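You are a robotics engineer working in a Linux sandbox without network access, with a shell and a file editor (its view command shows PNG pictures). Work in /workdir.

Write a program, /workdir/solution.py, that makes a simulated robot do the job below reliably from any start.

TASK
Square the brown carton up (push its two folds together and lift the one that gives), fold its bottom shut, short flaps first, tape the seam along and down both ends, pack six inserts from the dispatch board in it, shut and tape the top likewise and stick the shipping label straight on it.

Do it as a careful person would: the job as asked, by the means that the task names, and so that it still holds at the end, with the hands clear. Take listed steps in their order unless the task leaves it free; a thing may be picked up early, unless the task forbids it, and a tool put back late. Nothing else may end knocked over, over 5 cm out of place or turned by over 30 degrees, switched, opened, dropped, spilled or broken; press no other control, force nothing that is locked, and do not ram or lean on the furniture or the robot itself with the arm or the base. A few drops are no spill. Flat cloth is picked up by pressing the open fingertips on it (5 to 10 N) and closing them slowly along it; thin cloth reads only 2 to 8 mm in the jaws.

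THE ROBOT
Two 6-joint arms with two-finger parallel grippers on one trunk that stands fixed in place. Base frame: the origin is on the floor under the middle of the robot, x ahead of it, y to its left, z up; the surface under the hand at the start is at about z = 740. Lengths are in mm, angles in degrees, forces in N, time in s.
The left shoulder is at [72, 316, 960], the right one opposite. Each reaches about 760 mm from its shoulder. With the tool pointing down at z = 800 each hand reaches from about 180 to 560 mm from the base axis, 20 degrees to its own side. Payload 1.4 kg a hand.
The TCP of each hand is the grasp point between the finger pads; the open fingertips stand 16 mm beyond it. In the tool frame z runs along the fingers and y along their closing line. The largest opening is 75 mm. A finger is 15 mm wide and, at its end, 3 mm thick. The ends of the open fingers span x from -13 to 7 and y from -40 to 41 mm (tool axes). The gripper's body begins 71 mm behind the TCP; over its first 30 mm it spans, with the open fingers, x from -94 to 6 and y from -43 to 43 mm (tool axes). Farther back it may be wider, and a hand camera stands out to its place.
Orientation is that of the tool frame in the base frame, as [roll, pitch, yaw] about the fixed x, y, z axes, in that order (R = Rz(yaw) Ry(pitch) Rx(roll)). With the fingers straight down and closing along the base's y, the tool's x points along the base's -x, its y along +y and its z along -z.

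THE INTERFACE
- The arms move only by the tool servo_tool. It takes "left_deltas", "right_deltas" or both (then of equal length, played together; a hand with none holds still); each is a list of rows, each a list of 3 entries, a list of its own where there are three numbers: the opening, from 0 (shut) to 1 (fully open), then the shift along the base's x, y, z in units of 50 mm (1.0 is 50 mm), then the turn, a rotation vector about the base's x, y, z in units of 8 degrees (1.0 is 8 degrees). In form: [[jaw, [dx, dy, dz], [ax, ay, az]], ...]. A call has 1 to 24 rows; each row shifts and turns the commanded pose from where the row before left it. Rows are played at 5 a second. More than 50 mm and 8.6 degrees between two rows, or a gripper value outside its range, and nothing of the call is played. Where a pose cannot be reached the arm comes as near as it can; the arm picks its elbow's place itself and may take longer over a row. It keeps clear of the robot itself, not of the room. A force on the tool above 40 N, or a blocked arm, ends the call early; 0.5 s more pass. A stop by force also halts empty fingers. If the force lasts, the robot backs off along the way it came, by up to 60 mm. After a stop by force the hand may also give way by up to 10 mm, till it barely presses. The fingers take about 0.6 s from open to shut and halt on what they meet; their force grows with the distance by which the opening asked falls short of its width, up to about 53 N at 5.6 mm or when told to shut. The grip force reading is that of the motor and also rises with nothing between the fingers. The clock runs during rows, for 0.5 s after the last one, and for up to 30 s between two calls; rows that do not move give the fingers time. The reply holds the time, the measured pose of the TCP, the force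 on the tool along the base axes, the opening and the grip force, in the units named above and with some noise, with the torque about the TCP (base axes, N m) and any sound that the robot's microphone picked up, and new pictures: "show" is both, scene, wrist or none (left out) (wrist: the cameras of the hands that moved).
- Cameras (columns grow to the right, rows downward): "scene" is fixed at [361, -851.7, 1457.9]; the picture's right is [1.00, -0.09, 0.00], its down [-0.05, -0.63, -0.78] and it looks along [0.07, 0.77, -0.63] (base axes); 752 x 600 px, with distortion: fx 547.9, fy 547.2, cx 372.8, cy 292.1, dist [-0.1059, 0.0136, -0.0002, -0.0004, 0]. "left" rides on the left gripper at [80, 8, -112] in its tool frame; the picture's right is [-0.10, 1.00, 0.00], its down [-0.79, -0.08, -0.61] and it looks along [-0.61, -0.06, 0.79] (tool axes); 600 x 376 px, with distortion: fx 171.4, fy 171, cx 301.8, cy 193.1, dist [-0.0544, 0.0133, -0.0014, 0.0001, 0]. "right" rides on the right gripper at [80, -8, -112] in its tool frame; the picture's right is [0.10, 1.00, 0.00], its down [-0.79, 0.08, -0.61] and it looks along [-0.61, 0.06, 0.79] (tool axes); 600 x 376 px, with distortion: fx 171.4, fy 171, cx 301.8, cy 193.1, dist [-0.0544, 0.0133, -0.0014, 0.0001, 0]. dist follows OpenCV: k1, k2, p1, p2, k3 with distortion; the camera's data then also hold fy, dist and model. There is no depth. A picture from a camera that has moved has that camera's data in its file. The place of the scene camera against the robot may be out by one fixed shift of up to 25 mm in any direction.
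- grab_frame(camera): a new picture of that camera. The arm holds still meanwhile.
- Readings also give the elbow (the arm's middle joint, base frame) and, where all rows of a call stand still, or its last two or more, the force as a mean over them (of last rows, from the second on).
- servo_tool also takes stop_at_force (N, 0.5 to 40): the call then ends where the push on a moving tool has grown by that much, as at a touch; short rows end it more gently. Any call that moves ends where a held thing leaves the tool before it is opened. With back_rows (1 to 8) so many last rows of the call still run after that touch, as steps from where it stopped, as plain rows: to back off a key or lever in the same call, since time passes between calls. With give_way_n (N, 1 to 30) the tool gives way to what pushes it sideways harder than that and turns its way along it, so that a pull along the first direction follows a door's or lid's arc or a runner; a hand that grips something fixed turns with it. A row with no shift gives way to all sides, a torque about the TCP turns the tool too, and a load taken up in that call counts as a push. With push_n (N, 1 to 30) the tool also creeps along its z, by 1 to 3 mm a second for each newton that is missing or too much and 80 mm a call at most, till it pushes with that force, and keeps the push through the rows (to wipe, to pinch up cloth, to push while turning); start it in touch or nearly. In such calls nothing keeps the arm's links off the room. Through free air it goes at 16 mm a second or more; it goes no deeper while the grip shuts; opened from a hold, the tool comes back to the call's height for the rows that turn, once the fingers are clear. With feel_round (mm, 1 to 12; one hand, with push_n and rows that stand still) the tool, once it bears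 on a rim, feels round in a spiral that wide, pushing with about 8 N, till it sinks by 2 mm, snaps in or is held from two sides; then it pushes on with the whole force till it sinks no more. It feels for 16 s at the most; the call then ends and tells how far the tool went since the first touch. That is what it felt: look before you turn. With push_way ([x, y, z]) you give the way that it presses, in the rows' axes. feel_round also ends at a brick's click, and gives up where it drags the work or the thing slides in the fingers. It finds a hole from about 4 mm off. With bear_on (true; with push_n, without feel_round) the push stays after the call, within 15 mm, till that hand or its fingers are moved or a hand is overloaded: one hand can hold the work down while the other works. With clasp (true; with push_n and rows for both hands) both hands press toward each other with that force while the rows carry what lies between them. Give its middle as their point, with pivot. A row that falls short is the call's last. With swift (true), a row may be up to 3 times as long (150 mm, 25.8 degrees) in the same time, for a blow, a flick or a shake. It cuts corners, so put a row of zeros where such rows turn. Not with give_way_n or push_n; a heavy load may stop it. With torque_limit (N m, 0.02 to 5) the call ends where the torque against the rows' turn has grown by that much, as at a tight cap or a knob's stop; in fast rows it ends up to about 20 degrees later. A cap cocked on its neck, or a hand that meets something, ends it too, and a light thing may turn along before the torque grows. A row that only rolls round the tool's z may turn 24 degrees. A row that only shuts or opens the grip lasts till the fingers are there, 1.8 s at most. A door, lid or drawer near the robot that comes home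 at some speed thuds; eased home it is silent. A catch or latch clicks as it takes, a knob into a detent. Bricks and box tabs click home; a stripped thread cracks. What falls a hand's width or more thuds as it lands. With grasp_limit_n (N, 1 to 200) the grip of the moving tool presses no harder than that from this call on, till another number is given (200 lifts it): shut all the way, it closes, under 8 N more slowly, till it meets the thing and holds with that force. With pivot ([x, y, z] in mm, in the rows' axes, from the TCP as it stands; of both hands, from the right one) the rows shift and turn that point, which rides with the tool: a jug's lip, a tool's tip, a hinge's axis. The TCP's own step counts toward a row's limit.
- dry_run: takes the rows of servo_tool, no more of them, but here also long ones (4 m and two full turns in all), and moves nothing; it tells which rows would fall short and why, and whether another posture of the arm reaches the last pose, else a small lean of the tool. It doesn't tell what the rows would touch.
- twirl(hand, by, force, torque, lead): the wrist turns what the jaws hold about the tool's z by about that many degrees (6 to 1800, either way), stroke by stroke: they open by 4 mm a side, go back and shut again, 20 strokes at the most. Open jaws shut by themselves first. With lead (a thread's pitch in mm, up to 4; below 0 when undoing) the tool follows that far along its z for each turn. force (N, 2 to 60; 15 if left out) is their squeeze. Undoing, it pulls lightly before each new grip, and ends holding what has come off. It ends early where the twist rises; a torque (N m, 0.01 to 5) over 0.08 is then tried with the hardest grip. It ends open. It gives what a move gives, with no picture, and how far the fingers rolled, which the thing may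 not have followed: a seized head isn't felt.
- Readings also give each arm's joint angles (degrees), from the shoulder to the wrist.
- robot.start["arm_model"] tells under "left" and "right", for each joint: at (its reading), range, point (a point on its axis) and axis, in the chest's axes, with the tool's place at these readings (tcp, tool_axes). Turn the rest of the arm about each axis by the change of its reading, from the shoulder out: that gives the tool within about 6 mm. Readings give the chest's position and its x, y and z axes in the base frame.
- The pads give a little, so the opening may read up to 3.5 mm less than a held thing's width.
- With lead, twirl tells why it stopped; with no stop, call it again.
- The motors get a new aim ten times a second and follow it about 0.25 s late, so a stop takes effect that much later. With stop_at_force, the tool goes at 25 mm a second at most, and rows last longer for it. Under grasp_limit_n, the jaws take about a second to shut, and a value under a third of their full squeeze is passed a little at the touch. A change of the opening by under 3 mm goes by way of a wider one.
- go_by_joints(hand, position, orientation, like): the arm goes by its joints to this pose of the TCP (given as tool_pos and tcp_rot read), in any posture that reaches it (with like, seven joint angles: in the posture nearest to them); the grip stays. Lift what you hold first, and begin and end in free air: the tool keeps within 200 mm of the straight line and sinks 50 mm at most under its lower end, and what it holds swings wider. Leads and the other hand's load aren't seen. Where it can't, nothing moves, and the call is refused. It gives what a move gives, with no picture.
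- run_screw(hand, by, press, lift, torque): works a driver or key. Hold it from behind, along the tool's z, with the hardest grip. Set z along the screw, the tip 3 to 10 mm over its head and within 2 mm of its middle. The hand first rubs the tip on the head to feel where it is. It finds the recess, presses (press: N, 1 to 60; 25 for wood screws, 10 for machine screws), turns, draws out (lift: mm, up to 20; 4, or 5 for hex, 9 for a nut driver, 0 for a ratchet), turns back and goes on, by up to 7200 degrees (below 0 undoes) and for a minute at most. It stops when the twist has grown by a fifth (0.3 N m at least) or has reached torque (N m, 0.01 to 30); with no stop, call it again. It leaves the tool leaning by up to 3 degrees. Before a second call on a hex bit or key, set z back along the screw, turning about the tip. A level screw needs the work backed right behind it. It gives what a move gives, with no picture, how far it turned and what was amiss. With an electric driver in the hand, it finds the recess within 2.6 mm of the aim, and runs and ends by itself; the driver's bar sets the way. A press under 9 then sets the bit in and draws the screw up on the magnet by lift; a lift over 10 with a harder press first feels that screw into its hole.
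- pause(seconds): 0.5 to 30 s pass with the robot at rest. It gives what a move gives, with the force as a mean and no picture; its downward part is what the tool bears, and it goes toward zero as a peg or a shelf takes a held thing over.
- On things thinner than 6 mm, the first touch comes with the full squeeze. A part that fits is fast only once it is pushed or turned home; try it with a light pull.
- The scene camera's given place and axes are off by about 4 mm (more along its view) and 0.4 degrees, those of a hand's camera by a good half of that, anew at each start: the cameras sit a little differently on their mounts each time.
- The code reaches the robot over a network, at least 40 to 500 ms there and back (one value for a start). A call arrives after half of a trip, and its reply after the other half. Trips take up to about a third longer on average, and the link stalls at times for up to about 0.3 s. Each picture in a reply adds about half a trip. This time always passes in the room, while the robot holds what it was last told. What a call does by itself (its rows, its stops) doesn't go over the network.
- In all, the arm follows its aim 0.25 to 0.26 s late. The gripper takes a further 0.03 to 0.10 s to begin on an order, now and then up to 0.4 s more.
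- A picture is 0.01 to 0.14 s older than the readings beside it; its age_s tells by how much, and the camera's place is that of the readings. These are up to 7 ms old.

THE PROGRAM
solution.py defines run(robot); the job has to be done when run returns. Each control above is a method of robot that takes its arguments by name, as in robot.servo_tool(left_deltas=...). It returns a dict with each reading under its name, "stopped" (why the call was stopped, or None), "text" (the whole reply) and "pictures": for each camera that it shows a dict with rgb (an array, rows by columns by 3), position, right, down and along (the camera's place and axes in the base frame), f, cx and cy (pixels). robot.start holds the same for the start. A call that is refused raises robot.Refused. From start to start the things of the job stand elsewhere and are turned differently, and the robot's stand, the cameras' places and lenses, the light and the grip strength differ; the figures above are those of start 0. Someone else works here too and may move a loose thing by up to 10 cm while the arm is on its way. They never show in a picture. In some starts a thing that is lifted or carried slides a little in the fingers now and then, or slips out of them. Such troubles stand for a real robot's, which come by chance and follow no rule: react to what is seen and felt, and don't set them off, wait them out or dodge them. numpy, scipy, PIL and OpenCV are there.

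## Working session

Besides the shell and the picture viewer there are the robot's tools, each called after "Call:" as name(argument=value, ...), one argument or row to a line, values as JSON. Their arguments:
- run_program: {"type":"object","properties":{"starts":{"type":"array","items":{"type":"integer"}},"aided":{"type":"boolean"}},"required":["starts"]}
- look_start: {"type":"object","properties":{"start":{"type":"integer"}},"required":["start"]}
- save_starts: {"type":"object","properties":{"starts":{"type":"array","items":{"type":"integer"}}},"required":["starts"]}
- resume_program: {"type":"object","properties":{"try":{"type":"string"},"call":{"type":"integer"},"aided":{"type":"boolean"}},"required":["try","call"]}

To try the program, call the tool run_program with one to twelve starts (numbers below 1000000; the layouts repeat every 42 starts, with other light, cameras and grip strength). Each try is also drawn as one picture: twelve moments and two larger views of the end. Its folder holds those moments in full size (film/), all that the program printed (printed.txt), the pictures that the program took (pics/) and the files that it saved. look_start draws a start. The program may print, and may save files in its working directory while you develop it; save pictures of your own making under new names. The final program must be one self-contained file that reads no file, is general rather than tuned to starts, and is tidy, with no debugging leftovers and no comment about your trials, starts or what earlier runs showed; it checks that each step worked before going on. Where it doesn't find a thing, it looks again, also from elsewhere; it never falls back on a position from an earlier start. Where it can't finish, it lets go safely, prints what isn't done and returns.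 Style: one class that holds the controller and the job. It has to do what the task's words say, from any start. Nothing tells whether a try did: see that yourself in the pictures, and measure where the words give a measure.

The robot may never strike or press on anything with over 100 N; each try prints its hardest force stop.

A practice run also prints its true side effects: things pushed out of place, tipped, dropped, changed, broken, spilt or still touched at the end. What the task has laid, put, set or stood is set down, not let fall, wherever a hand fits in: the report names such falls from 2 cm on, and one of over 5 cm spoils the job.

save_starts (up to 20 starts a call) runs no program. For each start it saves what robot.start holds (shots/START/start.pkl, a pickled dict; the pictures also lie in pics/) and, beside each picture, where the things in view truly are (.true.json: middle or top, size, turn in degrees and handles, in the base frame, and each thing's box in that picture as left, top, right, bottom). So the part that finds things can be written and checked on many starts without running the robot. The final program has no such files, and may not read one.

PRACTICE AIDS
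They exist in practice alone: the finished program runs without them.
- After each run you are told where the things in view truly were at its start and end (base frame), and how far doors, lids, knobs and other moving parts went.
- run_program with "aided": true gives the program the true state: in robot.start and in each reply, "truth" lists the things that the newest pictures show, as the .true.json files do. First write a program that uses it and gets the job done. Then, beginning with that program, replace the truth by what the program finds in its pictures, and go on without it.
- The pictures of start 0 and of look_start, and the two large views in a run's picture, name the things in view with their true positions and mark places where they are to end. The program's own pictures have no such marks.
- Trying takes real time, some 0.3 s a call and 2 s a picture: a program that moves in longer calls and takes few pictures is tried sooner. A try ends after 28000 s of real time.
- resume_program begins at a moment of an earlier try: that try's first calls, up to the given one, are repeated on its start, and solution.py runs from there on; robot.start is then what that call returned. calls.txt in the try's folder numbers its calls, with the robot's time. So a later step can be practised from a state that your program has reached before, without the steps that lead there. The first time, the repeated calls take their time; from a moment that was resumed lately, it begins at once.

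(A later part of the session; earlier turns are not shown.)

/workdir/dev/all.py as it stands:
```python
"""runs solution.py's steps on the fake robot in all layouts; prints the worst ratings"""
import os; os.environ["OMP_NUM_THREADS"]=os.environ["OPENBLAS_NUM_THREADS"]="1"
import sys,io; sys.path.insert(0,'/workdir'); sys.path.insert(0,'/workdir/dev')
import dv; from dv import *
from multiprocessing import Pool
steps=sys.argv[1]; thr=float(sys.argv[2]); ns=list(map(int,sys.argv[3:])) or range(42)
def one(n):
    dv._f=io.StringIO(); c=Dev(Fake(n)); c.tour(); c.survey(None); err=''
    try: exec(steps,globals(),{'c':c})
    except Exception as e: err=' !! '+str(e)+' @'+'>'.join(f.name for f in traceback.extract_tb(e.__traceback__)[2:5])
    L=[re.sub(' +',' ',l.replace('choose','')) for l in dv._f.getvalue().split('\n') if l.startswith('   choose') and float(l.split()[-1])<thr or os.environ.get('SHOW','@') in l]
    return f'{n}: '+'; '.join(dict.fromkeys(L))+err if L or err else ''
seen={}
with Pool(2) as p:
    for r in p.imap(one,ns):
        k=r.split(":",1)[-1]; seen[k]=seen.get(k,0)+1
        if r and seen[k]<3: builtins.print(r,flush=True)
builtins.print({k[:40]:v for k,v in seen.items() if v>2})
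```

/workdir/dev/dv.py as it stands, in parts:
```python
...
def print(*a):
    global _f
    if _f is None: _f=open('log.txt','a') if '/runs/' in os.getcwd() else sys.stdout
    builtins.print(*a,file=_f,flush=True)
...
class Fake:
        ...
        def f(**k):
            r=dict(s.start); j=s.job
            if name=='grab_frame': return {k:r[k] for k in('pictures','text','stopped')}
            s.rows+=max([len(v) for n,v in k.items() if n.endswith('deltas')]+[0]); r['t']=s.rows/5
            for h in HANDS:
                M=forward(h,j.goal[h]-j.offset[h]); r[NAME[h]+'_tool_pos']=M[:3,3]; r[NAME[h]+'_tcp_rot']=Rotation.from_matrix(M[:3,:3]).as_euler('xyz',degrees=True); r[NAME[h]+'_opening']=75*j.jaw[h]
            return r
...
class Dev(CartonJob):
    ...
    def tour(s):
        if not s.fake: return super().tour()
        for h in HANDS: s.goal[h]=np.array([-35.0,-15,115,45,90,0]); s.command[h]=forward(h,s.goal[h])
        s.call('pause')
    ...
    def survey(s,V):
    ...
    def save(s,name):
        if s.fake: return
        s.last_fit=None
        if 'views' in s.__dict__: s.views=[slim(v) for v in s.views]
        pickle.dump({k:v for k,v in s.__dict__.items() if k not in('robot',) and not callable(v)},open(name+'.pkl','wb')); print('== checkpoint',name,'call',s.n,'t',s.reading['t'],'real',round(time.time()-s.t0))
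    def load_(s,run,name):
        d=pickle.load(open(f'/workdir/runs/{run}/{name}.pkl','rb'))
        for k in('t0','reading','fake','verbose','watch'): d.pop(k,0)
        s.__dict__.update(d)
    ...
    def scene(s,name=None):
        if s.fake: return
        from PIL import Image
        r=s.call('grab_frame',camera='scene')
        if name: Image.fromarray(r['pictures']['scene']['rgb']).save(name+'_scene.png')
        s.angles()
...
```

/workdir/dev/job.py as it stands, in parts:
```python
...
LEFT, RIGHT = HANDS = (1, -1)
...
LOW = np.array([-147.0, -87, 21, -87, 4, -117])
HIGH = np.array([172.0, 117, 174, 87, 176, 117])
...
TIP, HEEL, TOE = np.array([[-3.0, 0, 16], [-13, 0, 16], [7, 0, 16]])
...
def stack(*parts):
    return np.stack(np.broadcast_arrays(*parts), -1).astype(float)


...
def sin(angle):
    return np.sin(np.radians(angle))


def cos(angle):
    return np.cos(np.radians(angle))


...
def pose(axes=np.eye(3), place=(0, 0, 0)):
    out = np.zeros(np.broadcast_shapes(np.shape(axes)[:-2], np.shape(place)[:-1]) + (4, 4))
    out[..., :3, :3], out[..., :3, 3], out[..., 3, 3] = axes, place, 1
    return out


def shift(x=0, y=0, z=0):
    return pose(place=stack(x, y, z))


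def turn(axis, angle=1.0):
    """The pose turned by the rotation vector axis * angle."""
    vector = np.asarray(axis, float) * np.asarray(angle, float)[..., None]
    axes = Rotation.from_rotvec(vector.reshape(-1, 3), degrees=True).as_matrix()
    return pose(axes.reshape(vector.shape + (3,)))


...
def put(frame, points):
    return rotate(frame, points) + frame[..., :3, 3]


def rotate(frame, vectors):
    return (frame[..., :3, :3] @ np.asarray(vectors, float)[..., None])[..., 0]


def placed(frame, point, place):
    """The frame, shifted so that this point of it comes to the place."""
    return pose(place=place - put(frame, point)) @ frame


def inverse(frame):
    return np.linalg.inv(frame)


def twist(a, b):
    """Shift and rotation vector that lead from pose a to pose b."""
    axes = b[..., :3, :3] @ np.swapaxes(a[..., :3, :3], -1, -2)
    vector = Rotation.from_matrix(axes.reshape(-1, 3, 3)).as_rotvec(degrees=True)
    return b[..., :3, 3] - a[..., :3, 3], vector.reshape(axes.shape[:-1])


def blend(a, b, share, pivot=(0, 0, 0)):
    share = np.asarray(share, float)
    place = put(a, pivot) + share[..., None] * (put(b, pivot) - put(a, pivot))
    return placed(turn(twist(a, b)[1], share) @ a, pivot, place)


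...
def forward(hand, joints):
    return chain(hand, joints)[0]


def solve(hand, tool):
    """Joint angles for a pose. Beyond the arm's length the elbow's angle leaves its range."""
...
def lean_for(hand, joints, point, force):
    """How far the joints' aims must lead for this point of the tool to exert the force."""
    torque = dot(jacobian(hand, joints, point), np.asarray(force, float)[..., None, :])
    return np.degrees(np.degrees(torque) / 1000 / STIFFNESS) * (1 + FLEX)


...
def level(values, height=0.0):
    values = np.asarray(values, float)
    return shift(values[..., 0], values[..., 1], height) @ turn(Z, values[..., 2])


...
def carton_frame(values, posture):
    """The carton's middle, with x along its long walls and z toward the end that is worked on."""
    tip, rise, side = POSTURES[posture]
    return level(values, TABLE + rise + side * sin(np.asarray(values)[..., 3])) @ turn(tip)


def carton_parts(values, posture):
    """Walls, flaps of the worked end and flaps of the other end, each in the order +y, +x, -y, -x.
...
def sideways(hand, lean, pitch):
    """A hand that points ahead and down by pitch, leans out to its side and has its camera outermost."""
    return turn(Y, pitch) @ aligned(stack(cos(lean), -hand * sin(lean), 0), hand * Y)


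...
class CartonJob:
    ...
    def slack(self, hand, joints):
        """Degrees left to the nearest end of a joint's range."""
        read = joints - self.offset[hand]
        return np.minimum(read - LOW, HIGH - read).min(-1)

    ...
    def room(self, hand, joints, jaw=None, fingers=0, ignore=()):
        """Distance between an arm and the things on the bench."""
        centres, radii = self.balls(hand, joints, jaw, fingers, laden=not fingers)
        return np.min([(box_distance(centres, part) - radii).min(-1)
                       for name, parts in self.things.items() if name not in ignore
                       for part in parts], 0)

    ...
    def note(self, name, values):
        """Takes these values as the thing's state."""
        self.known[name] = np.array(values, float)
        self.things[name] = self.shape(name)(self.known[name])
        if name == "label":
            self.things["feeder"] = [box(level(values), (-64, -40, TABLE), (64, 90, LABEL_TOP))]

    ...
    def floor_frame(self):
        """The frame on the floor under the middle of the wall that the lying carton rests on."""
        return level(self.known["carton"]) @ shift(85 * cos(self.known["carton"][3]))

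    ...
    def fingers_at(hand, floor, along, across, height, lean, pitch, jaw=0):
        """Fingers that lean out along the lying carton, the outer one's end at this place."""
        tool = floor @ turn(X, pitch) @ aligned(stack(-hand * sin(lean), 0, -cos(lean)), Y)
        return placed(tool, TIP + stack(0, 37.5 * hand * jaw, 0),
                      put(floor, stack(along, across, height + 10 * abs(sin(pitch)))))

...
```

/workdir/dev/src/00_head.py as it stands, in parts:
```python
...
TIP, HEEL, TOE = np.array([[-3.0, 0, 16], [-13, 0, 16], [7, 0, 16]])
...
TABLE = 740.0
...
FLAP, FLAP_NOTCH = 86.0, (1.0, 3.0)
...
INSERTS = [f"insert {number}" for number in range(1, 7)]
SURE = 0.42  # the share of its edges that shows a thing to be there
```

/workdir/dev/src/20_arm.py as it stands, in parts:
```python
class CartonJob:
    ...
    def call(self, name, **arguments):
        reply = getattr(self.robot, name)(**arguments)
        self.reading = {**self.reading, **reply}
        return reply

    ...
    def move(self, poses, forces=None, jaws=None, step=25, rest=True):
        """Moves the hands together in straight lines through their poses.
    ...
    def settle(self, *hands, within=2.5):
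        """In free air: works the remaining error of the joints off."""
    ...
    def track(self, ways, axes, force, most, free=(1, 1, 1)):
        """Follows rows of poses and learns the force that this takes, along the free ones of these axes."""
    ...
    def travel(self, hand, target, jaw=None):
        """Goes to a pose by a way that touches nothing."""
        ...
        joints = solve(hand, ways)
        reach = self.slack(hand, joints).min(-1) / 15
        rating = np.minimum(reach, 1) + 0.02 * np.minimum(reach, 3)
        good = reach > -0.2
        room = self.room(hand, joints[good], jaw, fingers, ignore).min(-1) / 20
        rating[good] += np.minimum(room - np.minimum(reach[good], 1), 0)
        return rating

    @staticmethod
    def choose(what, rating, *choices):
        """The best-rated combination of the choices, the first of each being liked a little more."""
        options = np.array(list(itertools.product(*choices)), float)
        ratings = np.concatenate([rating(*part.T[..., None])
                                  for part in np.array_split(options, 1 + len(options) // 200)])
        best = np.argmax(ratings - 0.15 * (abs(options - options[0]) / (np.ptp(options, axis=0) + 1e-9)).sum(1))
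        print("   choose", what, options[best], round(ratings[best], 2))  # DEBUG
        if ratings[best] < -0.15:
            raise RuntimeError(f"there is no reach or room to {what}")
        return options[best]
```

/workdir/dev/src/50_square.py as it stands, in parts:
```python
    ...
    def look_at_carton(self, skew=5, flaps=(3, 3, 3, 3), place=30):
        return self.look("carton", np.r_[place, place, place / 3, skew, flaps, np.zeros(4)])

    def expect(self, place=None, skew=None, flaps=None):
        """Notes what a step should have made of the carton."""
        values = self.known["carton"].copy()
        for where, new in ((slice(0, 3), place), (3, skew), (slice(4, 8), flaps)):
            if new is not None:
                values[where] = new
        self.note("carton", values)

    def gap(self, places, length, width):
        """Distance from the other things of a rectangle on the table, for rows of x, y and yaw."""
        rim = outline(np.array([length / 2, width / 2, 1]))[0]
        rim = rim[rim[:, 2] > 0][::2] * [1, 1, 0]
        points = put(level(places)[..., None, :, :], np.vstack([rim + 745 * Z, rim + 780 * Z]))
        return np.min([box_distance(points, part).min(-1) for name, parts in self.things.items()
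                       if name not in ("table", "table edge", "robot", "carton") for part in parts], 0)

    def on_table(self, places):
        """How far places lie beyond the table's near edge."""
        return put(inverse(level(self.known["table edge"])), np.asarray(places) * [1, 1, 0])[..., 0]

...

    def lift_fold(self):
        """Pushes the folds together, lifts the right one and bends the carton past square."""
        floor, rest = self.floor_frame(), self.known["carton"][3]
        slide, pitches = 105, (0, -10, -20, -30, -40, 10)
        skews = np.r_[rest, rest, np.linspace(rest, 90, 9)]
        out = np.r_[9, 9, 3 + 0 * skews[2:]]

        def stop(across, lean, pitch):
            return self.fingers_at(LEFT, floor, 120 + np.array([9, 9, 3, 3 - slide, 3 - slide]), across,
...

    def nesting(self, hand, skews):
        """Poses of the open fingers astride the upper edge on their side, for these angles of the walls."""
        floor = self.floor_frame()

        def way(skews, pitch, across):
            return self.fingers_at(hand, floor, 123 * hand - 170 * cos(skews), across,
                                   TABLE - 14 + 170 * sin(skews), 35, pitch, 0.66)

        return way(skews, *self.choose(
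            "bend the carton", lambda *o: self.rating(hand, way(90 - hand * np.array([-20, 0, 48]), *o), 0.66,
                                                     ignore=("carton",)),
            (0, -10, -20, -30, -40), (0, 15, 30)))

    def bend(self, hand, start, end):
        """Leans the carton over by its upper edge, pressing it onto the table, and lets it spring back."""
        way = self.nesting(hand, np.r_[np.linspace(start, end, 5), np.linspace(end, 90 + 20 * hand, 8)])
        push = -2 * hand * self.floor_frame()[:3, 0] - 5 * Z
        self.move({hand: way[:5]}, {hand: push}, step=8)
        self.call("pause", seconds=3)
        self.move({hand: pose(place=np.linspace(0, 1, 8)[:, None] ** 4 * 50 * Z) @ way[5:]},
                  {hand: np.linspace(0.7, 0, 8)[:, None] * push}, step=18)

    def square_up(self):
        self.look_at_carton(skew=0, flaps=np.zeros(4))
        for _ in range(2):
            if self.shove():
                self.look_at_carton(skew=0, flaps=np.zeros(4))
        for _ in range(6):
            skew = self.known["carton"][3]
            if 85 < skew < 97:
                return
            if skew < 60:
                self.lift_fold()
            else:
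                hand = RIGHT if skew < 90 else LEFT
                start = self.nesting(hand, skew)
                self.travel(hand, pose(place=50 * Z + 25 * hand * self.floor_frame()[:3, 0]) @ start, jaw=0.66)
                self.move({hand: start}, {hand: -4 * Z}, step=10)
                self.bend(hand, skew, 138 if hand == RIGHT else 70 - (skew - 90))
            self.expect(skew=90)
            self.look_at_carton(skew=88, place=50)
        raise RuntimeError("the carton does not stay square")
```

```bash
cd /workdir; grep -n "def side\|def grasp\|def gun\|def carton\|def track\|def tip\|def frame\|def lflap\|def hold\|def bar" -A7 dev/ctl.py dev/geo.py | cut -d- -f3- | cut -c1-200 | head -90
```

```text
class Ctl:
    def __init__(s,robot):
        s.robot=robot; s.r=robot.start; s.n=0; s.pics=dict(robot.start['pictures']); s.truth={}
        s.cmd={h:s.pose(h) for h in H}; s.jaw={h:min(1,s.r[h+'_opening']/75) for h in H}
        s.t0=time.time(); s.note(s.r)
    def note(s,r):
        if r.get('truth'): s.fresh={t['name'] for t in r['truth']}

dev/ctl.py:143:def side(h,beta,pitch,yaw=0):
    """hand leaning outward by beta, camera outermost, its neutral direction pitch below the horizontal"""
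    s=SG[h]; b=np.radians(beta); u=rot(Y,pitch)@X
    return rot(Z,yaw)@frame(np.cos(b)*u-s*np.sin(b)*Y,x=s*Y)
def both(f): return dict(left=f('left'),right=f('right'))
class Fake:
    """stands in for the robot, to check reach offline"""
    def __init__(s,run=None,name=None):

dev/ctl.py:156:def track(c,plan,ts,F0={},gain=0.7,cap=9,step=14,tag='',watch=None,pt=TIP,**k):
    """plan(h,t)->(pose, 3x3 axes of the force frame); the force needed is learnt on the way"""
    hs=k.pop('hands',H); F={h:A(F0.get(h,[0,0,0]),float) for h in hs}
    for t in ts:
        want={h:plan(h,t) for h in hs}
        ok=c.go(**{h:bias(h,M,[(pt,B@F[h])]) for h,(M,B) in want.items()},step=step,**k)
        o=f'{tag} {t}'
        for h,(M,B) in want.items():

dev/ctl.py:175:def gun(p,d,th):
    d=unit(d); t=np.radians(th); gx=-np.cos(t)*d-np.sin(t)*Z
    R=frame(np.cross(Z,d),x=gx); return T(R,A(p,float)-R@ROLLER)
g)@DOWN@rot(Z,180*rev),[x,-18.5,-4])
dev/ctl.py:179:def carton(c):
    """frame of the standing carton from the truth: x along the seam"""
    c.snap('scene'); t=c.truth
    l,r=A(t['brown carton left wall']['centre']),A(t['brown carton right wall']['centre'])
    return T(frame(Z,x=l-r),[*((l+r)/2)[:2],0])
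def settle(c,h,M,loads=[],n=2,**k):
    off=np.eye(4)
    B=bias(h,M,loads) if loads else M

dev/ctl.py:193:def carton(c):
    if isinstance(c.robot,Fake): return T(rot(Z,156),[437,-55,0])
    c.snap('scene'); t=c.truth['brown carton inside']
    a=t['yaw']%180; a+=180*(a<60)
    return T(rot(Z,a),[*t['top'][:2],0])
dev/ctl.py:198:def guntruth(c):
    t=c.truth['blue tape gun']; return t['centre'],t['handles'][0],t['yaw'],t['tilt']
dev/ctl.py:200:def gunpose(g):
    """true gun frame from the truth record (roll about the handle from the tilt, sign unknown: left out)"""
    c=A(g['centre']); v=A(g['handles'][0])-c
    return c,v
def trueroller(C,g):
    c=ap(inv(C),g['centre']); v=ap(inv(C),g['handles'][0])-c
    a=np.arctan2(v[2],v[0])+np.arctan2(18.5,93)
    lean=v[1]/93
```

```bash
cd /workdir; cat > /tmp/t.py <<'E'
import sys; sys.path.insert(0,'/workdir/dev')
from dv import *
c=Dev(Fake(21)); c.load_('037_start21','shoved')
print(c.known['carton'])
floor=c.floor_frame(); inw=floor[:3,0]
for x in (0,-60,60):
  for h,M in((LEFT,c.fingers_at(LEFT,floor,123,x,740,38,0)),(LEFT,c.fingers_at(LEFT,floor,123,x,740,8,0)),(RIGHT,c.fingers_at(RIGHT,floor,-293,x,760,8,0)),(RIGHT,c.fingers_at(RIGHT,floor,-293,x,760,-20,0))):
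    q=solve(h,M); l=lean_for(h,q,TIP,-24*h*inw); d,r=twist(M,forward(h,q+l)); print(x,h,q,l,round(np.linalg.norm(d)),round(np.linalg.norm(r)))
E
python3 /tmp/t.py; grep -rh "blocked" runs/*/log.txt | cut -c1-300 | sort | uniq -c | sort -rn | head -5
```

```text
[419.7 -44.2  88.2   2.2   0.    0.    0.    0.    0.    0.    0.    0. ]
0 1 [ 3.5 50.5 95.8 32.3 52.   2.3] [  7.   -0.1  -0.2  -1.  -21.7   5. ] 103 22
0 1 [15.4 47.3 91.5 39.3 82.2 13.8] [  7.   -0.9  -1.7  -8.9 -26.5   6.3] 136 29
0 -1 [ 3.1 39.9 99.9 39.6 82.   4.9] [  6.7  -0.3  -0.6  -3.2 -27.4   6.3] 123 28
0 -1 [ 15.4  45.7  91.7  48.7 109.1  18.2] [  6.7  -1.   -2.  -10.7 -25.5   5.9] 137 29
-60 1 [ 3.3 61.6 72.6 44.6 52.   2. ] [  8.1  -0.1  -0.2  -0.9 -21.8   5. ] 117 23
-60 1 [13.7 59.5 67.4 51.4 82.2 12.1] [  8.1  -0.8  -1.3  -7.8 -26.8   6.3] 148 29
-60 -1 [ 2.5 51.4 78.3 49.7 82.   4.2] [  7.8  -0.3  -0.5  -2.8 -27.4   6.3] 138 28
-60 -1 [ 13.2  57.5  68.8  59.  109.3  15.9] [  7.8  -0.9  -1.6  -9.4 -25.7   5.9] 147 29
60 1 [  3.9  41.6 114.6  22.2  52.    2.7] [  5.9  -0.1  -0.3  -1.2 -21.7   5. ] 91 22
60 1 [ 17.6  37.5 110.3  30.1  82.3  16. ] [  5.9  -1.1  -2.1 -10.3 -26.2   6.3] 127 29
60 -1 [  4.   29.8 117.7  31.6  82.    5.8] [  5.5  -0.4  -0.8  -3.8 -27.3   6.3] 112 28
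60 -1 [ 18.2  36.1 109.6  41.4 108.7  21.2] [  5.5  -1.2  -2.5 -12.4 -25.1   5.9] 132 30
      1 press roller [-97.6   3.6 936.2] alpha 63.0 gz [-0.8 57.   0.2] F [-0.8 -0.7 10.6] stopped in row 15 (right hand): the arm was blocked; the commanded pose is now the measured one ['stops so far: 1', 'stopped in row 15 (right hand): the arm was blocked; the commanded pose is now the measured one']
      1 [33] STOP t=355.6 | l p[381.1 -65.3 946.6] e[  7.5 -18.5  55.5] a8.3 F[-1.3  0.3  2. ] o0.0 | r p[ 474.   -60.1 1139.4] e[40.3  0.6 90. ] a26.5 F[-1.  -0.3  1.4] o21.9 stopped in row 11 (right hand): the arm was blocked; the commanded pose is now the measured one ['stops so far: 4', 'stopped in row 
      1 [30] STOP t=351.0 | l p[381.1 -65.1 946. ] e[  7.5 -18.3  54.9] a8.2 F[-0.4  0.6  2.6] o0.0 | r p[ 450.2  -53.7 1127.4] e[49.9 -0.8 97.8] a28.2 F[-0.9 -0.1  1.8] o21.9 stopped in row 24 (right hand): the arm was blocked; the commanded pose is now the measured one ['stops so far: 3', 'stopped in row 
      1 [29] STOP t=344.9 | l p[381.7 -64.9 945.1] e[  8.1 -18.1  54. ] a8.1 F[-1.7 -0.2  1.1] o0.0 | r p[ 463.2  -58.8 1127.8] e[ 52.2  -1.2 102. ] a29.4 F[-1.  -0.8  1.1] o21.9 stopped in row 24 (right hand): the arm was blocked; the commanded pose is now the measured one ['stops so far: 2', 'stopped in r
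      1 [27] STOP t=338.2 | l p[381.8 -64.3 944.1] e[  8.2 -17.5  53. ] a8.0 F[-0.5 -0.5 13.8] o0.0 | r p[ 471.   -63.6 1127.8] e[26.2  7.6 97.4] a24.3 F[ 1.   0.3 10.6] o21.9 stopped in row 15 (right hand): the arm was blocked; the commanded pose is now the measured one ['stops so far: 1', 'stopped in row 
```

```bash
cd /workdir; python3 - <<'E'
import re
p='dev/src/50_square.py'; s=open(p).read()
a=s.index('    def lift_fold(self):'); b=s.index('    def nesting(')
s=s[:a]+'''    def lift_fold(self, attempt):
        """Pushes the folds together, lifts the right one and bends the carton past square."""
        floor, rest = self.floor_frame(), self.known["carton"][3]
        inward, slide, pitches = floor[:3, 0], 105, (0, -10, -20, -30, -40, 10)
        skews = np.maximum(rest, [0, 0, 0, 8 + 3 * (attempt % 2), 16, 28, 40, 52, 65, 78, 90])
        push = np.interp(skews, (12, 16, 28, 52, 78), (21 + min(attempt, 3), 14, 7, 5, 3))[:, None] * inward

        def stop(out, across, lean, pitch):
            along = 123 + out * np.array([1, 1, 0, 0, 0]) - [0, 0, 0, slide, slide]
            return self.fingers_at(LEFT, floor, along, across, TABLE + np.array([70, 0, 0, 2, 2]),
                                   np.where(np.arange(5) < 4, lean, 55), pitch)

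        def lift(out, across, lean, pitch):
            step = np.arange(len(skews))
            return self.fingers_at(RIGHT, floor, -123 - 170 * cos(skews) - out * (step < 2), across,
                                   TABLE - 6 + 170 * sin(skews) + 70 * (step == 0),
                                   lean + (15 - lean) * np.interp(skews, (16, 52), (0, 1)), pitch)

        clear = {"jaw": 0, "ignore": ("table", "carton")}
        left = stop(*self.choose("stop the fold", lambda *o: self.rating(LEFT, stop(*o), **clear),
                                 (16, 9), (0, 15, -15, 30, -30), (38, 28, 18), pitches))
        right = lift(*self.choose("lift the fold", lambda *o: self.rating(RIGHT, lift(*o), **clear),
                                  (16, 9), (0, 15, -15, 30, -30), (-15, -8, 0), pitches))

        def press(steps, step):
            self.move({LEFT: np.tile(left[2], (len(steps), 1, 1)), RIGHT: right[steps]},
                      {LEFT: -2.5 * Z - push[steps], RIGHT: push[steps] + 0.6 * Z}, step=step)

        def span():
            return np.linalg.norm(put(self.tool(LEFT), TIP) - put(self.tool(RIGHT), TIP))

        self.travel(LEFT, left[0], jaw=0)
        self.travel(RIGHT, right[0], jaw=0)
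        self.settle(*HANDS)
        self.move({LEFT: left[1], RIGHT: right[1]}, step=12)
        self.move({LEFT: left[1:3], RIGHT: right[1:3]}, {h: [-2 * Z, -2 * Z - 3 * h * inward] for h in HANDS}, step=4)
        flat = span() - 410 + np.hypot(240 + 170 * cos(rest), 170 * sin(rest))
        self.move({LEFT: left[2], RIGHT: right[3]}, {h: (0.6 if h == RIGHT else -2) * Z - 4 * h * inward for h in HANDS}, step=8)
        press([3], 8)
        press([4, 5, 6], 8)
        print("   span", round(flat), round(span()))  # DEBUG
        if rest < 30 and not 11 < flat - span() < 48:
            self.move({LEFT: [left[2], left[2], left[1], left[0]], RIGHT: right[[4, 2, 1, 0]]},
                      {h: np.outer((3, 2, 0, 0), -h * inward) for h in HANDS}, step=12)
            return
        press([7, 8, 9, 10], 8)
        moved = pose(place=-slide * inward)
        self.move({LEFT: left[3], RIGHT: moved @ right[-1]}, {LEFT: -Z - 3 * inward, RIGHT: inward}, step=10)
        self.expect(np.r_[(moved @ floor)[:2, 3], self.known["carton"][2]], 90)
        nest = self.nesting(RIGHT, np.array([90, 100, 112]))
        self.move({LEFT: left[4], RIGHT: nest[0]}, {LEFT: -Z, RIGHT: inward}, {RIGHT: 0.66}, step=12)
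        self.move({RIGHT: nest[1:]}, {RIGHT: 2 * inward - 4 * Z}, step=8)
        self.move({LEFT: [pose(place=up * Z + away * inward) @ left[4] for away, up in ((40, 35), (130, 110))]})
        self.bend(RIGHT, 112, 138)

'''+s[b:]
s=s.replace('''        for _ in range(6):
            skew''','''        for attempt in range(7):
            skew''').replace('self.lift_fold()','self.lift_fold(attempt)')
s=s.replace('''            self.expect(skew=90)
            self.look_at_carton(skew=88, place=50)''','''            self.look_at_carton(skew=100, place=50)''')
s=s.replace('''        self.call("pause", seconds=3)
''','''        self.call("pause", seconds=3)
        self.expect(np.r_[self.floor_frame()[:2, 3], self.known["carton"][2]], 90)
''') if 0 else s
s=s.replace('''                  {hand: np.linspace(0.7, 0, 8)[:, None] * push}, step=18)
''','''                  {hand: np.linspace(0.7, 0, 8)[:, None] * push}, step=18)
        self.expect(np.r_[self.floor_frame()[:2, 3], self.known["carton"][2]], 90)
''')
open(p,'w').write(s)
p='dev/src/00_head.py'; s=open(p).read(); s=s.replace('SURE = 0.42','SURE = 0.36'); open(p,'w').write(s)
E
cat > dev/src/55_fold.py <<'E'

    # ---------------------------------------------------------------- moving the carton, folding its flaps

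    def free_place(self, x, y, yaw):
        """The place nearest to this one where the standing carton is on the table and clear of the other things."""
        shifts = self.random.uniform(-1, 1, (600, 3)) ** 3 * [130, 130, 0]
        places = shifts + [x, y, yaw]
        lack = np.maximum(25 - self.gap(places, 250, 180), 0) + np.maximum(115 - self.on_table(places), 0)
        return places[np.argmin(np.linalg.norm(shifts, axis=1) + 5 * lack)]

    def tumble(self, posture, place, flaps):
        """Clasps the carton between the shut fingers, tips it away from the robot and sets it down."""
        square, half = (90, 122) if self.posture == "lying" else (180, 87)
        before = self.known["carton"].copy()
        after = np.r_[place, 90, flaps]
        start = level(before[:3] - [0, 0, square], carton_frame(before, self.posture)[2, 3]) @ shift(-30)
        end = level(after[:3] - [0, 0, square], carton_frame(after, posture)[2, 3] + 30)
        corners = put(inverse(start), np.vstack([put(frame, half_sizes * list(itertools.product((-1, 1), repeat=3)))
                                                 for frame, half_sizes in self.things["carton"]]))
        share, clear = np.array([0, 0, 0.2, 0.4, 0.6, 0.8, 1, 1, 1]), np.array([0, 45, 45, 45, 45, 45, 45, 15, -8])
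        path = blend(start, end, share)
        path[:, 2, 3] = TABLE + clear - rotate(turn(Y, 90 * share)[:, None], corners)[..., 2].min(1)
        path[0] = start

        def way(hand, lean, first, last, out=0):
            return placed(path @ sideways(hand, lean, first + (last - first) * share), HEEL,
                          put(path, hand * (half + out) * Y))

        grip = self.choose("turn the carton over", lambda *o: np.minimum(*(
            self.rating(h, way(h, *o), 0, ignore=("carton",)) for h in HANDS)),
            (62, 52, 42), (34, 25, 42), (116, 108, 100))
        inward = {h: -h * path[:, :3, 1] for h in HANDS}
        for hand in HANDS:
            self.travel(hand, way(hand, *grip, 35)[0], jaw=0)
        self.settle(*HANDS)
        self.move({h: way(h, *grip)[[0, 0]] for h in HANDS}, {h: [0 * Z, 4.5 * inward[h][0]] for h in HANDS}, step=6)
        self.move({h: way(h, *grip)[1:] for h in HANDS},
                  {h: 4.5 * inward[h][1:] + 0.7 * Z * (clear[1:, None] > 0) for h in HANDS}, step=12)
        self.move({h: [way(h, *grip)[-1], shift(z=8) @ way(h, *grip, 35)[-1]] for h in HANDS}, step=10)
        self.posture = posture
        self.note("carton", after)

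    def at_flap(self, hand, flap, angles, reach, lean, pitch, point=HEEL, off=0):
        """Poses of the shut fingers on a flap's outer face, so far from its crease; and the flap's axes."""
        values = self.known["carton"] + np.multiply.outer(angles - self.known["carton"][4 + flap], np.eye(12)[4 + flap])
        frame = carton_parts(values, self.posture)[4 + flap][0]
        tool = turn(Z, self.known["carton"][2] - (90 if flap % 2 else 180)) @ sideways(hand, lean, pitch)
        return placed(tool, point, put(frame, stack(0, 2 + off, reach - FLAP / 2))), frame

    def fold_short_flaps(self, furthest):
        """Presses both short flaps in at once, far enough for them to stay down."""
        flap = {LEFT: 1, RIGHT: 3}

        def way(hand, pitch, off=0):
            angles = np.r_[np.linspace(min(self.known["carton"][4 + flap[hand]], 80), furthest, 11), furthest]
            return self.at_flap(hand, flap[hand], angles, 66, np.interp(angles, (0, 40, 90, 160), (50, 40, 35, 6)),
                                pitch, HEEL + np.outer(np.interp(angles, (60, 120), (0, 1)), TOE - HEEL), off)

        pitch = {h: self.choose("fold a short flap", lambda p: self.rating(h, way(h, p)[0], 0, ignore=("carton",)),
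                                (88, 78, 68, 58, 98))[0] for h in HANDS}
        for hand in HANDS:
            self.travel(hand, way(hand, pitch[hand], 30)[0][0], jaw=0)
        self.settle(*HANDS)
        self.move({h: way(h, pitch[h])[0][0] for h in HANDS}, step=12, rest=False)
        self.track(*({h: way(h, pitch[h])[i] for h in HANDS} for i in (0, 1)), -2 * Y, 9)
        top = carton_frame(self.known["carton"], self.posture)
        self.move({h: placed(turn(Z, self.known["carton"][2] - 90) @ sideways(h, np.array([8, 12, 20, 30]), pitch[h]), TOE,
                             put(top, [(90 * h, 0, 15), (90 * h, 0, 45), (95 * h, 0, 85), (140 * h, 0, 150)]))
                   for h in HANDS}, step=15)
        self.expect(flaps=self.known["carton"][4:8] * [1, 0, 1, 0] + [0, 85, 0, 85])

    def drag(self, place):
        """Pinches a standing flap and slides the carton round by it."""
        values = self.known["carton"]
        start = level(values)
        path = pose(place=np.outer(np.minimum(np.arange(7), 1), 3 * Z)) @ level(np.linspace(values[:3], place, 7))
        best = []
        for hand, flap in itertools.product(HANDS, (0, 2)):
            def way(along, tilt, about):
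                tool = turn(Y, 180 + tilt) @ turn(Z, about)
                return self.things["carton"][4 + flap][0] @ placed(tool, 0 * Z, stack(along, 0, FLAP / 2 - 20))

            def rating(*option):
                return np.minimum(self.rating(hand, path @ inverse(start) @ way(*option), 0.7, ignore=("carton",)),
                                  self.rating(hand, way(*option), 0.7, 4) + 0.5)

            best.append((*self.best(rating, (0, 35, -35, 70, -70), (0, 20, -20, 38, -38, 50, -50), (0, 180)), hand, way))
            best[-1] = (best[-1][0], hand, way(*best[-1][1]))
        rating, hand, tool = max(best, key=lambda option: option[0])
        print("   choose drag", hand, round(rating, 2))  # DEBUG
        if rating < -0.15:
            raise RuntimeError("there is no reach or room to turn the carton")
        self.travel(hand, shift(z=60) @ tool, jaw=0.7)
        self.settle(hand)
        self.move({hand: tool}, step=15)
        self.grip(hand, 0)
        way = path @ inverse(start) @ tool
        self.track({hand: way[np.r_[1:7, 6]]}, {hand: path}, 0 * Z, 5, free=(1, 1, 0))
        self.move({hand: way[-1]})
        self.grip(hand, 0.7)
        self.move({hand: shift(z=65) @ way[-1]})
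        self.expect(place)

    def crease_long_flaps(self):
        """Folds each long flap down once, the other hand steadying the carton, so that they lean inward."""
        flap = {LEFT: 2, RIGHT: 0}

        def way(hand, pitch, lean, off=0):
            angles = np.linspace(min(self.known["carton"][4 + flap[hand]], 60), 97, 8)
            return self.at_flap(hand, flap[hand], angles, 62, lean - angles / 13, pitch, off=off)

        def wall(hand, pitch, lean, off=0):
            return self.at_flap(hand, flap[hand], np.zeros(8), -18, lean, pitch, off=off)

        grip = {h: self.choose("fold a long flap", lambda *o: np.minimum(*(
            self.rating(h, poses(h, *o)[0], 0, ignore=("carton",)) for poses in (way, wall))),
            (58, 45, 70, 32, 82), (55, 45, 35)) for h in HANDS}
        for hand in HANDS:
            self.travel(hand, way(hand, *grip[hand], 25)[0][0], jaw=0)
            self.travel(-hand, wall(-hand, *grip[-hand], 25)[0][0], jaw=0)
            self.settle(*HANDS)
            ways = {hand: way(hand, *grip[hand]), -hand: wall(-hand, *grip[-hand])}
            self.move({h: ways[h][0][0] for h in HANDS}, step=10, rest=False)
            self.track(*({h: ways[h][i] for h in HANDS} for i in (0, 1)), -1.5 * Y, 9)
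            self.move({hand: way(hand, *grip[hand], 18)[0][[6, 4, 2]], -hand: wall(-hand, *grip[-hand], 25)[0][:3]}, step=18)
            self.expect(flaps=np.where(np.arange(4) == flap[hand], 45, self.known["carton"][4:8]))
E
python3 - <<'E'
p='/workdir/dev/src/20_arm.py'; s=open(p).read()
a=s.index('    @staticmethod\n    def choose')
s=s[:a]+'''    @staticmethod
    def best(rating, *choices):
        """The best rating among the combinations of the choices, and its combination. First choices are liked."""
        options = np.array(list(itertools.product(*choices)), float)
        ratings = np.concatenate([rating(*part.T[..., None])
                                  for part in np.array_split(options, 1 + len(options) // 200)])
        best = np.argmax(ratings - 0.15 * (abs(options - options[0]) / (np.ptp(options, axis=0) + 1e-9)).sum(1))
        return ratings[best], options[best]

    def choose(self, what, rating, *choices):
        rating, option = self.best(rating, *choices)
        print("   choose", what, option, round(rating, 2))  # DEBUG
        if rating < -0.15:
            raise RuntimeError(f"there is no reach or room to {what}")
        return option
'''
open(p,'w').write(s)
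E
cat > solution.py <<'E'
import sys; sys.path.insert(0,'/workdir/dev')
from dv import *
def steps(c):
    c.square_up(); c.scene('a'); c.save('square')
    c.tumble("on flaps",c.free_place(410,-40,90),np.zeros(8)); c.scene('b'); c.look_at_carton(flaps=[20]*4); c.save('stood')
    c.fold_short_flaps(170); c.scene('c'); c.look_at_carton(flaps=[10,40,10,40]); c.save('short')
    c.drag(c.free_place(435,-52,155)); c.scene('d'); c.look_at_carton(flaps=[10,10,10,10]); c.save('turned')
    c.crease_long_flaps(); c.scene('e'); c.look_at_carton(flaps=[30,10,30,10]); c.save('creased')
@guarded
def run(c):
    if c.fake: c.tour(); c.survey(0)
    else: c.load_('037_start21','shoved'); c.watch=True
    c.verbose=not c.fake
    steps(c)
E
bash dev/fake 21; python3 dev/all.py "import solution; solution.steps(c)" 0.45
```

```text
   look carton [431.2 -82.1  64.    2.2   0.    0.    0.    0.    0.    0.    0.    0. ] 0.6
   shove [431.2 -82.1  64. ] [451.2 -39.7  90. ] -0.6747886515668995 42.76888516412777
   choose slide the carton [115.  25.  85.] 1.06
   choose slide the carton [115.  10.  85.] 1.06
   look carton [451.2 -39.7  90.    2.2   0.    0.    0.    0.    0.    0.    0.    0. ] 0.6
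   choose stop the fold [ 16.   0.  18. -10.] 0.95
   choose lift the fold [ 16.   0. -15.   0.] 1.01
   span 416 390
   choose bend the carton [0. 0.] 1.02
   choose bend the carton [0. 0.] 1.02
   look carton [451.2 -59.8  90.   90.    0.    0.    0.    0.    0.    0.    0.    0. ] 0.6
   choose turn the carton over [ 52.  34. 100.] 0.64
   look carton [410. -40.  90.  90.   0.   0.   0.   0.   0.   0.   0.   0.] 0.6
   choose fold a short flap [88.] 1.04
   choose fold a short flap [88.] 1.02
   look carton [410. -40.  90.  90.   0.  85.   0.  85.   0.   0.   0.   0.] 0.6
   choose drag 1 1.05
   look carton [435. -52. 155.  90.   0.  85.   0.  85.   0.   0.   0.   0.] 0.6
   choose fold a long flap [45. 55.] 0.99
   choose fold a long flap [58. 55.] 1.03
   look carton [435. -52. 155.  90.  45.  85.  45.  85.   0.   0.   0.   0.] 0.6
0:  !! the left hand finds no free way @steps>look_at_carton>look
2:  lift the fold [ 9. 0. -15. 0.] 0.09;  turn the carton over [ 42. 25. 100.] -0.02 !! the right hand cannot reach its work @steps>tumble>travel
3:  lift the fold [ 9. 0. -15. 0.] 0.44
4:  lift the fold [ 9. 0. -15. 0.] 0.19;  turn the carton over [ 52. 34. 100.] 0.33 !! the left hand cannot reach its work @steps>drag>move
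6:  !! the left hand finds no free way @steps>look_at_carton>look
13:  stop the fold [ 9. 0. 18. -10.] 0.22;  lift the fold [ 9. 0. -15. 0.] 0.38
14:  lift the fold [ 9. 0. -15. 0.] 0.2 !! the left hand finds no free way @steps>look_at_carton>look
15:  turn the carton over [ 62. 42. 116.] -0.24 !! there is no reach or room to turn the carton over @steps>tumble>choose
17:  lift the fold [ 9. 0. -15. 0.] 0.15
18:  !! the right hand cannot reach its work @steps>tumble>travel
24:  turn the carton over [ 42. 25. 108.] -0.55 !! there is no reach or room to turn the carton over @steps>tumble>choose
31:  lift the fold [ 9. 0. -15. 0.] 0.4;  turn the carton over [ 52. 42. 100.] 0.21
33:  !! the right hand cannot reach its work @steps>tumble>travel
34:  lift the fold [ 9. 0. -15. -20.] 0.27 !! the left hand cannot reach its work @steps>drag>move
35:  stop the fold [ 16. 30. 38. -20.] 0.44;  lift the fold [ 9. 0. -15. 0.] 0.1;  turn the carton over [ 52. 34. 100.] 0.33 !! the left hand cannot reach its work @steps>drag>move
37:  lift the fold [ 9. 0. -15. 0.] 0.25
38:  turn the carton over [ 42. 34. 100.] 0.41 !! the right hand cannot reach its work @steps>tumble>travel
40:  turn the carton over [ 42. 25. 100.] 0.33 !! the right hand cannot reach its work @steps>tumble>travel
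41:  lift the fold [ 9. 0. -15. 0.] 0.05;  turn the carton over [ 52. 34. 100.] 0.33 !! the left hand cannot reach its work @steps>drag>move
{'  !! the left hand finds no free way @st': 9, '': 16}
```

```bash
cd /workdir; python3 - <<'E'
p='dev/src/55_fold.py'; s=open(p).read()
s=s.replace('''        lack = np.maximum(25 - self.gap(places, 250, 180), 0) + np.maximum(115 - self.on_table(places), 0)
''','''        lack = (np.maximum(25 - self.gap(places, 250, 180), 0)
                + np.maximum(97 + 20 * abs(cos(yaw)) - self.on_table(places), 0))
''')
a=s.index('        def way(hand, lean, first, last'); b=s.index('        self.posture = posture')
s=s[:a]+'''        def way(hand, lean, pitch, sweep):
            return placed(path @ sideways(hand, lean, pitch + sweep * share), HEEL, put(path, np.outer(hand * out, Y)))

        grip = self.choose("turn the carton over", lambda *o: np.minimum(*(
            self.rating(h, way(h, *o), 0, ignore=("carton",)) for h in HANDS)),
            (62, 52, 42), (34, 42, 26, 18, 10), (82, 76, 70))
        ways = {h: way(h, *grip) for h in HANDS}
        for hand in HANDS:
            self.travel(hand, ways[hand][0], jaw=0)
        self.settle(*HANDS)
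        squeeze = np.array([0] + 9 * [4.5] + [0])[:, None] * path[1:, :3, 1]
        for rows, step in ((slice(0, 2), 6), (slice(2, 10), 12), (slice(10, 11), 10)):
            self.move({h: ways[h][1:][rows] for h in HANDS},
                      {h: (0.7 * Z * (clear[1:, None] > 0) - h * squeeze)[rows] for h in HANDS}, step=step)
'''+s[b:]
a=s.index('        share, clear = np.array([0, 0, 0.2'); b=s.index('        def way(hand, lean, pitch, sweep')
s=s[:a]+'''        share = np.array([0, 0, 0, 0, 0.2, 0.4, 0.6, 0.8, 1, 1, 1, 1])
        clear = np.array([0, 0, 0, 45, 45, 45, 45, 45, 45, 15, -8, 0])
        out = half + np.r_[30, np.zeros(10), 35]
        path = blend(start, end, share)
        path[:, 2, 3] = TABLE + clear - rotate(turn(Y, 90 * share)[:, None], corners)[..., 2].min(1)

'''+s[b:]
a=s.index('    def drag(self'); b=s.index('    def crease_long')
s=s[:a]+'''    def drag(self, place):
        """Pinches a standing flap and slides the carton round by it."""
        places = level(np.linspace(self.known["carton"][:3], place, 7))
        path = pose(place=np.outer([55, 0, 3, 3, 3, 3, 3, 3, 55], Z)) @ places[np.r_[0, 0:7, 6]] @ inverse(places[0])

        def way(flap, along, tilt, about):
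            flaps = np.array([frame for frame, _ in self.things["carton"][4:8]])
            return path @ flaps[flap.astype(int)] @ shift(along, 0, FLAP / 2 - 20) @ turn(Y, 180 + tilt) @ turn(Z, about)

        found = {h: self.best(lambda *o: np.minimum(self.rating(h, way(*o), 0.7, ignore=("carton",)),
                                                    self.rating(h, way(*o)[:, 1:2], 0.7, 4) + 0.5),
                              (0, 2), (0, 35, -35, 70, -70), (0, 20, -20, 38, -38, 50, -50), (0, 180)) for h in HANDS}
        hand = max(HANDS, key=lambda h: found[h][0])
        print("   choose drag", hand, found[hand][1], round(found[hand][0], 2))  # DEBUG
        poses = way(*found[hand][1])
        self.travel(hand, poses[0], jaw=0.7)
        self.settle(hand)
        self.move({hand: poses[1]}, step=15)
        self.grip(hand, 0)
        self.track({hand: poses[np.r_[2:8, 7]]}, {hand: places}, 0 * Z, 5, free=(1, 1, 0))
        self.move({hand: poses[7]})
        self.grip(hand, 0.7)
        self.move({hand: poses[8]})
        self.expect(place)

'''+s[b:]
open(p,'w').write(s)
p='dev/all.py'; s=open(p).read(); s=s.replace("'>'.join(f.name for f in","'>'.join(f'{f.name}:{f.lineno}' for f in"); open(p,'w').write(s)
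E
bash dev/build; python3 dev/all.py "import solution; solution.steps(c)" 0.3
```

```text
2:  lift the fold [ 9. 0. -15. 0.] 0.09;  turn the carton over [42. 18. 82.] -0.7 !! there is no reach or room to turn the carton over @steps:5>tumble:1081>choose:555
4:  lift the fold [ 9. 0. -15. 0.] 0.19;  turn the carton over [52. 34. 70.] 0.28
5:  turn the carton over [52. 34. 76.] -0.09
6:  turn the carton over [52. 34. 70.] 0.16
12:  turn the carton over [42. 34. 70.] 0.11
13:  stop the fold [ 9. 0. 18. -10.] 0.22
14:  lift the fold [ 9. 0. -15. 0.] 0.2
15:  turn the carton over [52. 42. 70.] -0.24 !! there is no reach or room to turn the carton over @steps:5>tumble:1081>choose:555
17:  lift the fold [ 9. 0. -15. 0.] 0.15
18:  turn the carton over [42. 18. 82.] 0.04
19:  turn the carton over [42. 26. 76.] 0.06
24:  turn the carton over [42. 10. 82.] -1.14 !! there is no reach or room to turn the carton over @steps:5>tumble:1081>choose:555
28:  turn the carton over [52. 34. 70.] 0.29
31:  turn the carton over [52. 34. 76.] -0.16 !! there is no reach or room to turn the carton over @steps:5>tumble:1081>choose:555
33:  turn the carton over [42. 34. 70.] -0.13
34:  lift the fold [ 9. 0. -15. -20.] 0.27
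35:  lift the fold [ 9. 0. -15. 0.] 0.1;  turn the carton over [52. 34. 70.] 0.28
37:  lift the fold [ 9. 0. -15. 0.] 0.25;  turn the carton over [42. 26. 76.] 0.07
38:  turn the carton over [42. 26. 82.] -0.27 !! there is no reach or room to turn the carton over @steps:5>tumble:1081>choose:555
40:  turn the carton over [42. 26. 82.] -0.53 !! there is no reach or room to turn the carton over @steps:5>tumble:1081>choose:555
41:  lift the fold [ 9. 0. -15. 0.] 0.05
{'': 21}
```

```bash
cd /workdir; cat > /tmp/t.py <<'E'
import sys,io; sys.path.insert(0,'/workdir/dev')
import dv; from dv import *
P=builtins.print
for n in (2,24,15,31,40,5):
    dv._f=io.StringIO(); c=Dev(Fake(n)); c.tour(); c.survey(0); c.square_up()
    pl=c.free_place(410,-40,90); P(n,c.known['carton'][:3],pl,'edge',c.known['table edge'],'gun',c.known['gun'])
    R=[]; old=c.rating
    def rat(h,w,*a,**k): R.append((h,w)); return old(h,w,*a,**k)
    c.rating=rat
    try: c.tumble('on flaps',pl,np.zeros(8))
    except Exception as e: pass
    for h,w in R[:2]:
        q=solve(h,w[0]); P('  ',h,'slack',c.slack(h,q).round(),'j',np.minimum(q-LOW,HIGH-q).argmin(-1),'room',c.room(h,q,0,0,('carton',)).round())
E
python3 /tmp/t.py
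```

```text
2 [ 414.  -174.3   90. ] [410.  -85.3  90. ] edge [185.   0.   0.] gun [ 404.4 -442.3    1. ]
   1 slack [ 8. 11. 11. 22. 37. 44. 35. 27. 21. 21. 21. 21.] j [3 3 3 3 2 4 4 4 4 4 4 4] room [ 20.  28.  28.  64. 101. 108. 107. 102.  92.  90.  72.  79.]
   -1 slack [-52. -60. -60. -60. -35. -18.  -5.  -9. -17. -11.  -7. -16.] j [5 5 5 5 5 5 5 3 3 3 3 3] room [ -9. -11. -11.  34.  77. 104. 101.  94.  82.  76.  53.  59.]
24 [ 403.4 -170.6   93. ] [412.4 -67.5  90. ] edge [235.   0.   0.] gun [ 469.8 -447.3    5. ]
   1 slack [ 3.  7.  7. 18. 33. 45. 35. 27. 21. 21. 21. 21.] j [3 3 3 3 2 2 4 4 4 4 4 4] room [  9.  10.  10.  54.  97. 108. 107. 103.  91.  90.  71.  80.]
   -1 slack [-47. -57. -57. -57. -39. -19.  -3.  -6. -14.  -8.  -4. -12.] j [5 5 5 5 5 5 5 3 3 3 3 3] room [ -1.  -2.  -2.  43.  86. 104. 101.  94.  83.  82.  69.  71.]
15 [373.7  28.2  96. ] [409.8 -27.8  90. ] edge [185.   0.   0.] gun [ 379.1 -261.1   10. ]
   1 slack [ -4. -16. -16.  -3.  15.  30.  27.  24.  13.  19.  21.  11.] j [3 3 3 2 2 4 4 4 3 3 4 3] room [-10. -15. -15.  17.  98. 107. 109. 104.  90.  89.  87.  85.]
   -1 slack [13. 10. 10. 11. 27. 25. 24. 14. -4.  2.  7. -4.] j [2 3 3 2 2 4 4 3 3 3 3 3] room [-11. -11. -11.  34.  77.  97. 107. 100.  85.  56.  33.  38.]
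31 [369.1 -66.   89.3] [410. -40.  90.] edge [185.   0.   0.] gun [ 382.4 -340.3    1. ]
   1 slack [-7. -7. -7.  7. 21. 34. 29. 24. 16. 21. 21. 14.] j [3 3 3 2 2 4 4 4 3 4 4 3] room [ 11.  13.  13.  31.  97. 108. 108. 104.  91.  89.  71.  80.]
   -1 slack [-12.   6.   6.   7.  14.  17.  20.   8.  -7.  -1.   3.  -6.] j [5 2 2 2 5 5 5 3 3 3 3 3] room [ -7.  -7.  -7.  36.  78. 107. 107. 100.  86.  74.  51.  58.]
40 [ 401.5 -152.4   90. ] [410. -40.  90.] edge [235.   0.   0.] gun [ 471.6 -448.7    3. ]
   1 slack [ 3.  6.  6. 18. 32. 41. 32. 25. 16. 21. 21. 14.] j [3 3 3 3 2 4 4 4 3 4 4 3] room [  9.  20.  20.  59.  97. 108. 108. 103.  91.  89.  71.  79.]
   -1 slack [-58. -51. -51. -51. -24.  -6.   7.   2.  -7.  -1.   3.  -6.] j [5 5 5 5 5 5 5 3 3 3 3 3] room [ -2.   6.   6.  46.  92. 107. 104.  98.  86.  84.  83.  77.]
5 [383.9  34.9  88.8] [410.  -31.4  90. ] edge [235.   0.   0.] gun [ 432.5 -259.2   12. ]
   1 slack [ 9.  9.  9.  9. 25. 26. 25. 24. 14. 20. 21. 12.] j [5 2 2 2 4 4 4 4 3 3 4 3] room [ 51.  38.  38.  60. 108. 108. 108. 102.  90.  89.  87.  86.]
   -1 slack [-3. -6. -6.  6. 21. 29. 25. 17. -4.  1.  6. -4.] j [3 3 3 2 2 4 4 3 3 3 3 3] room [ -2.  11.  11.  35.  84. 108. 108. 101.  87.  68.  49.  48.]
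```

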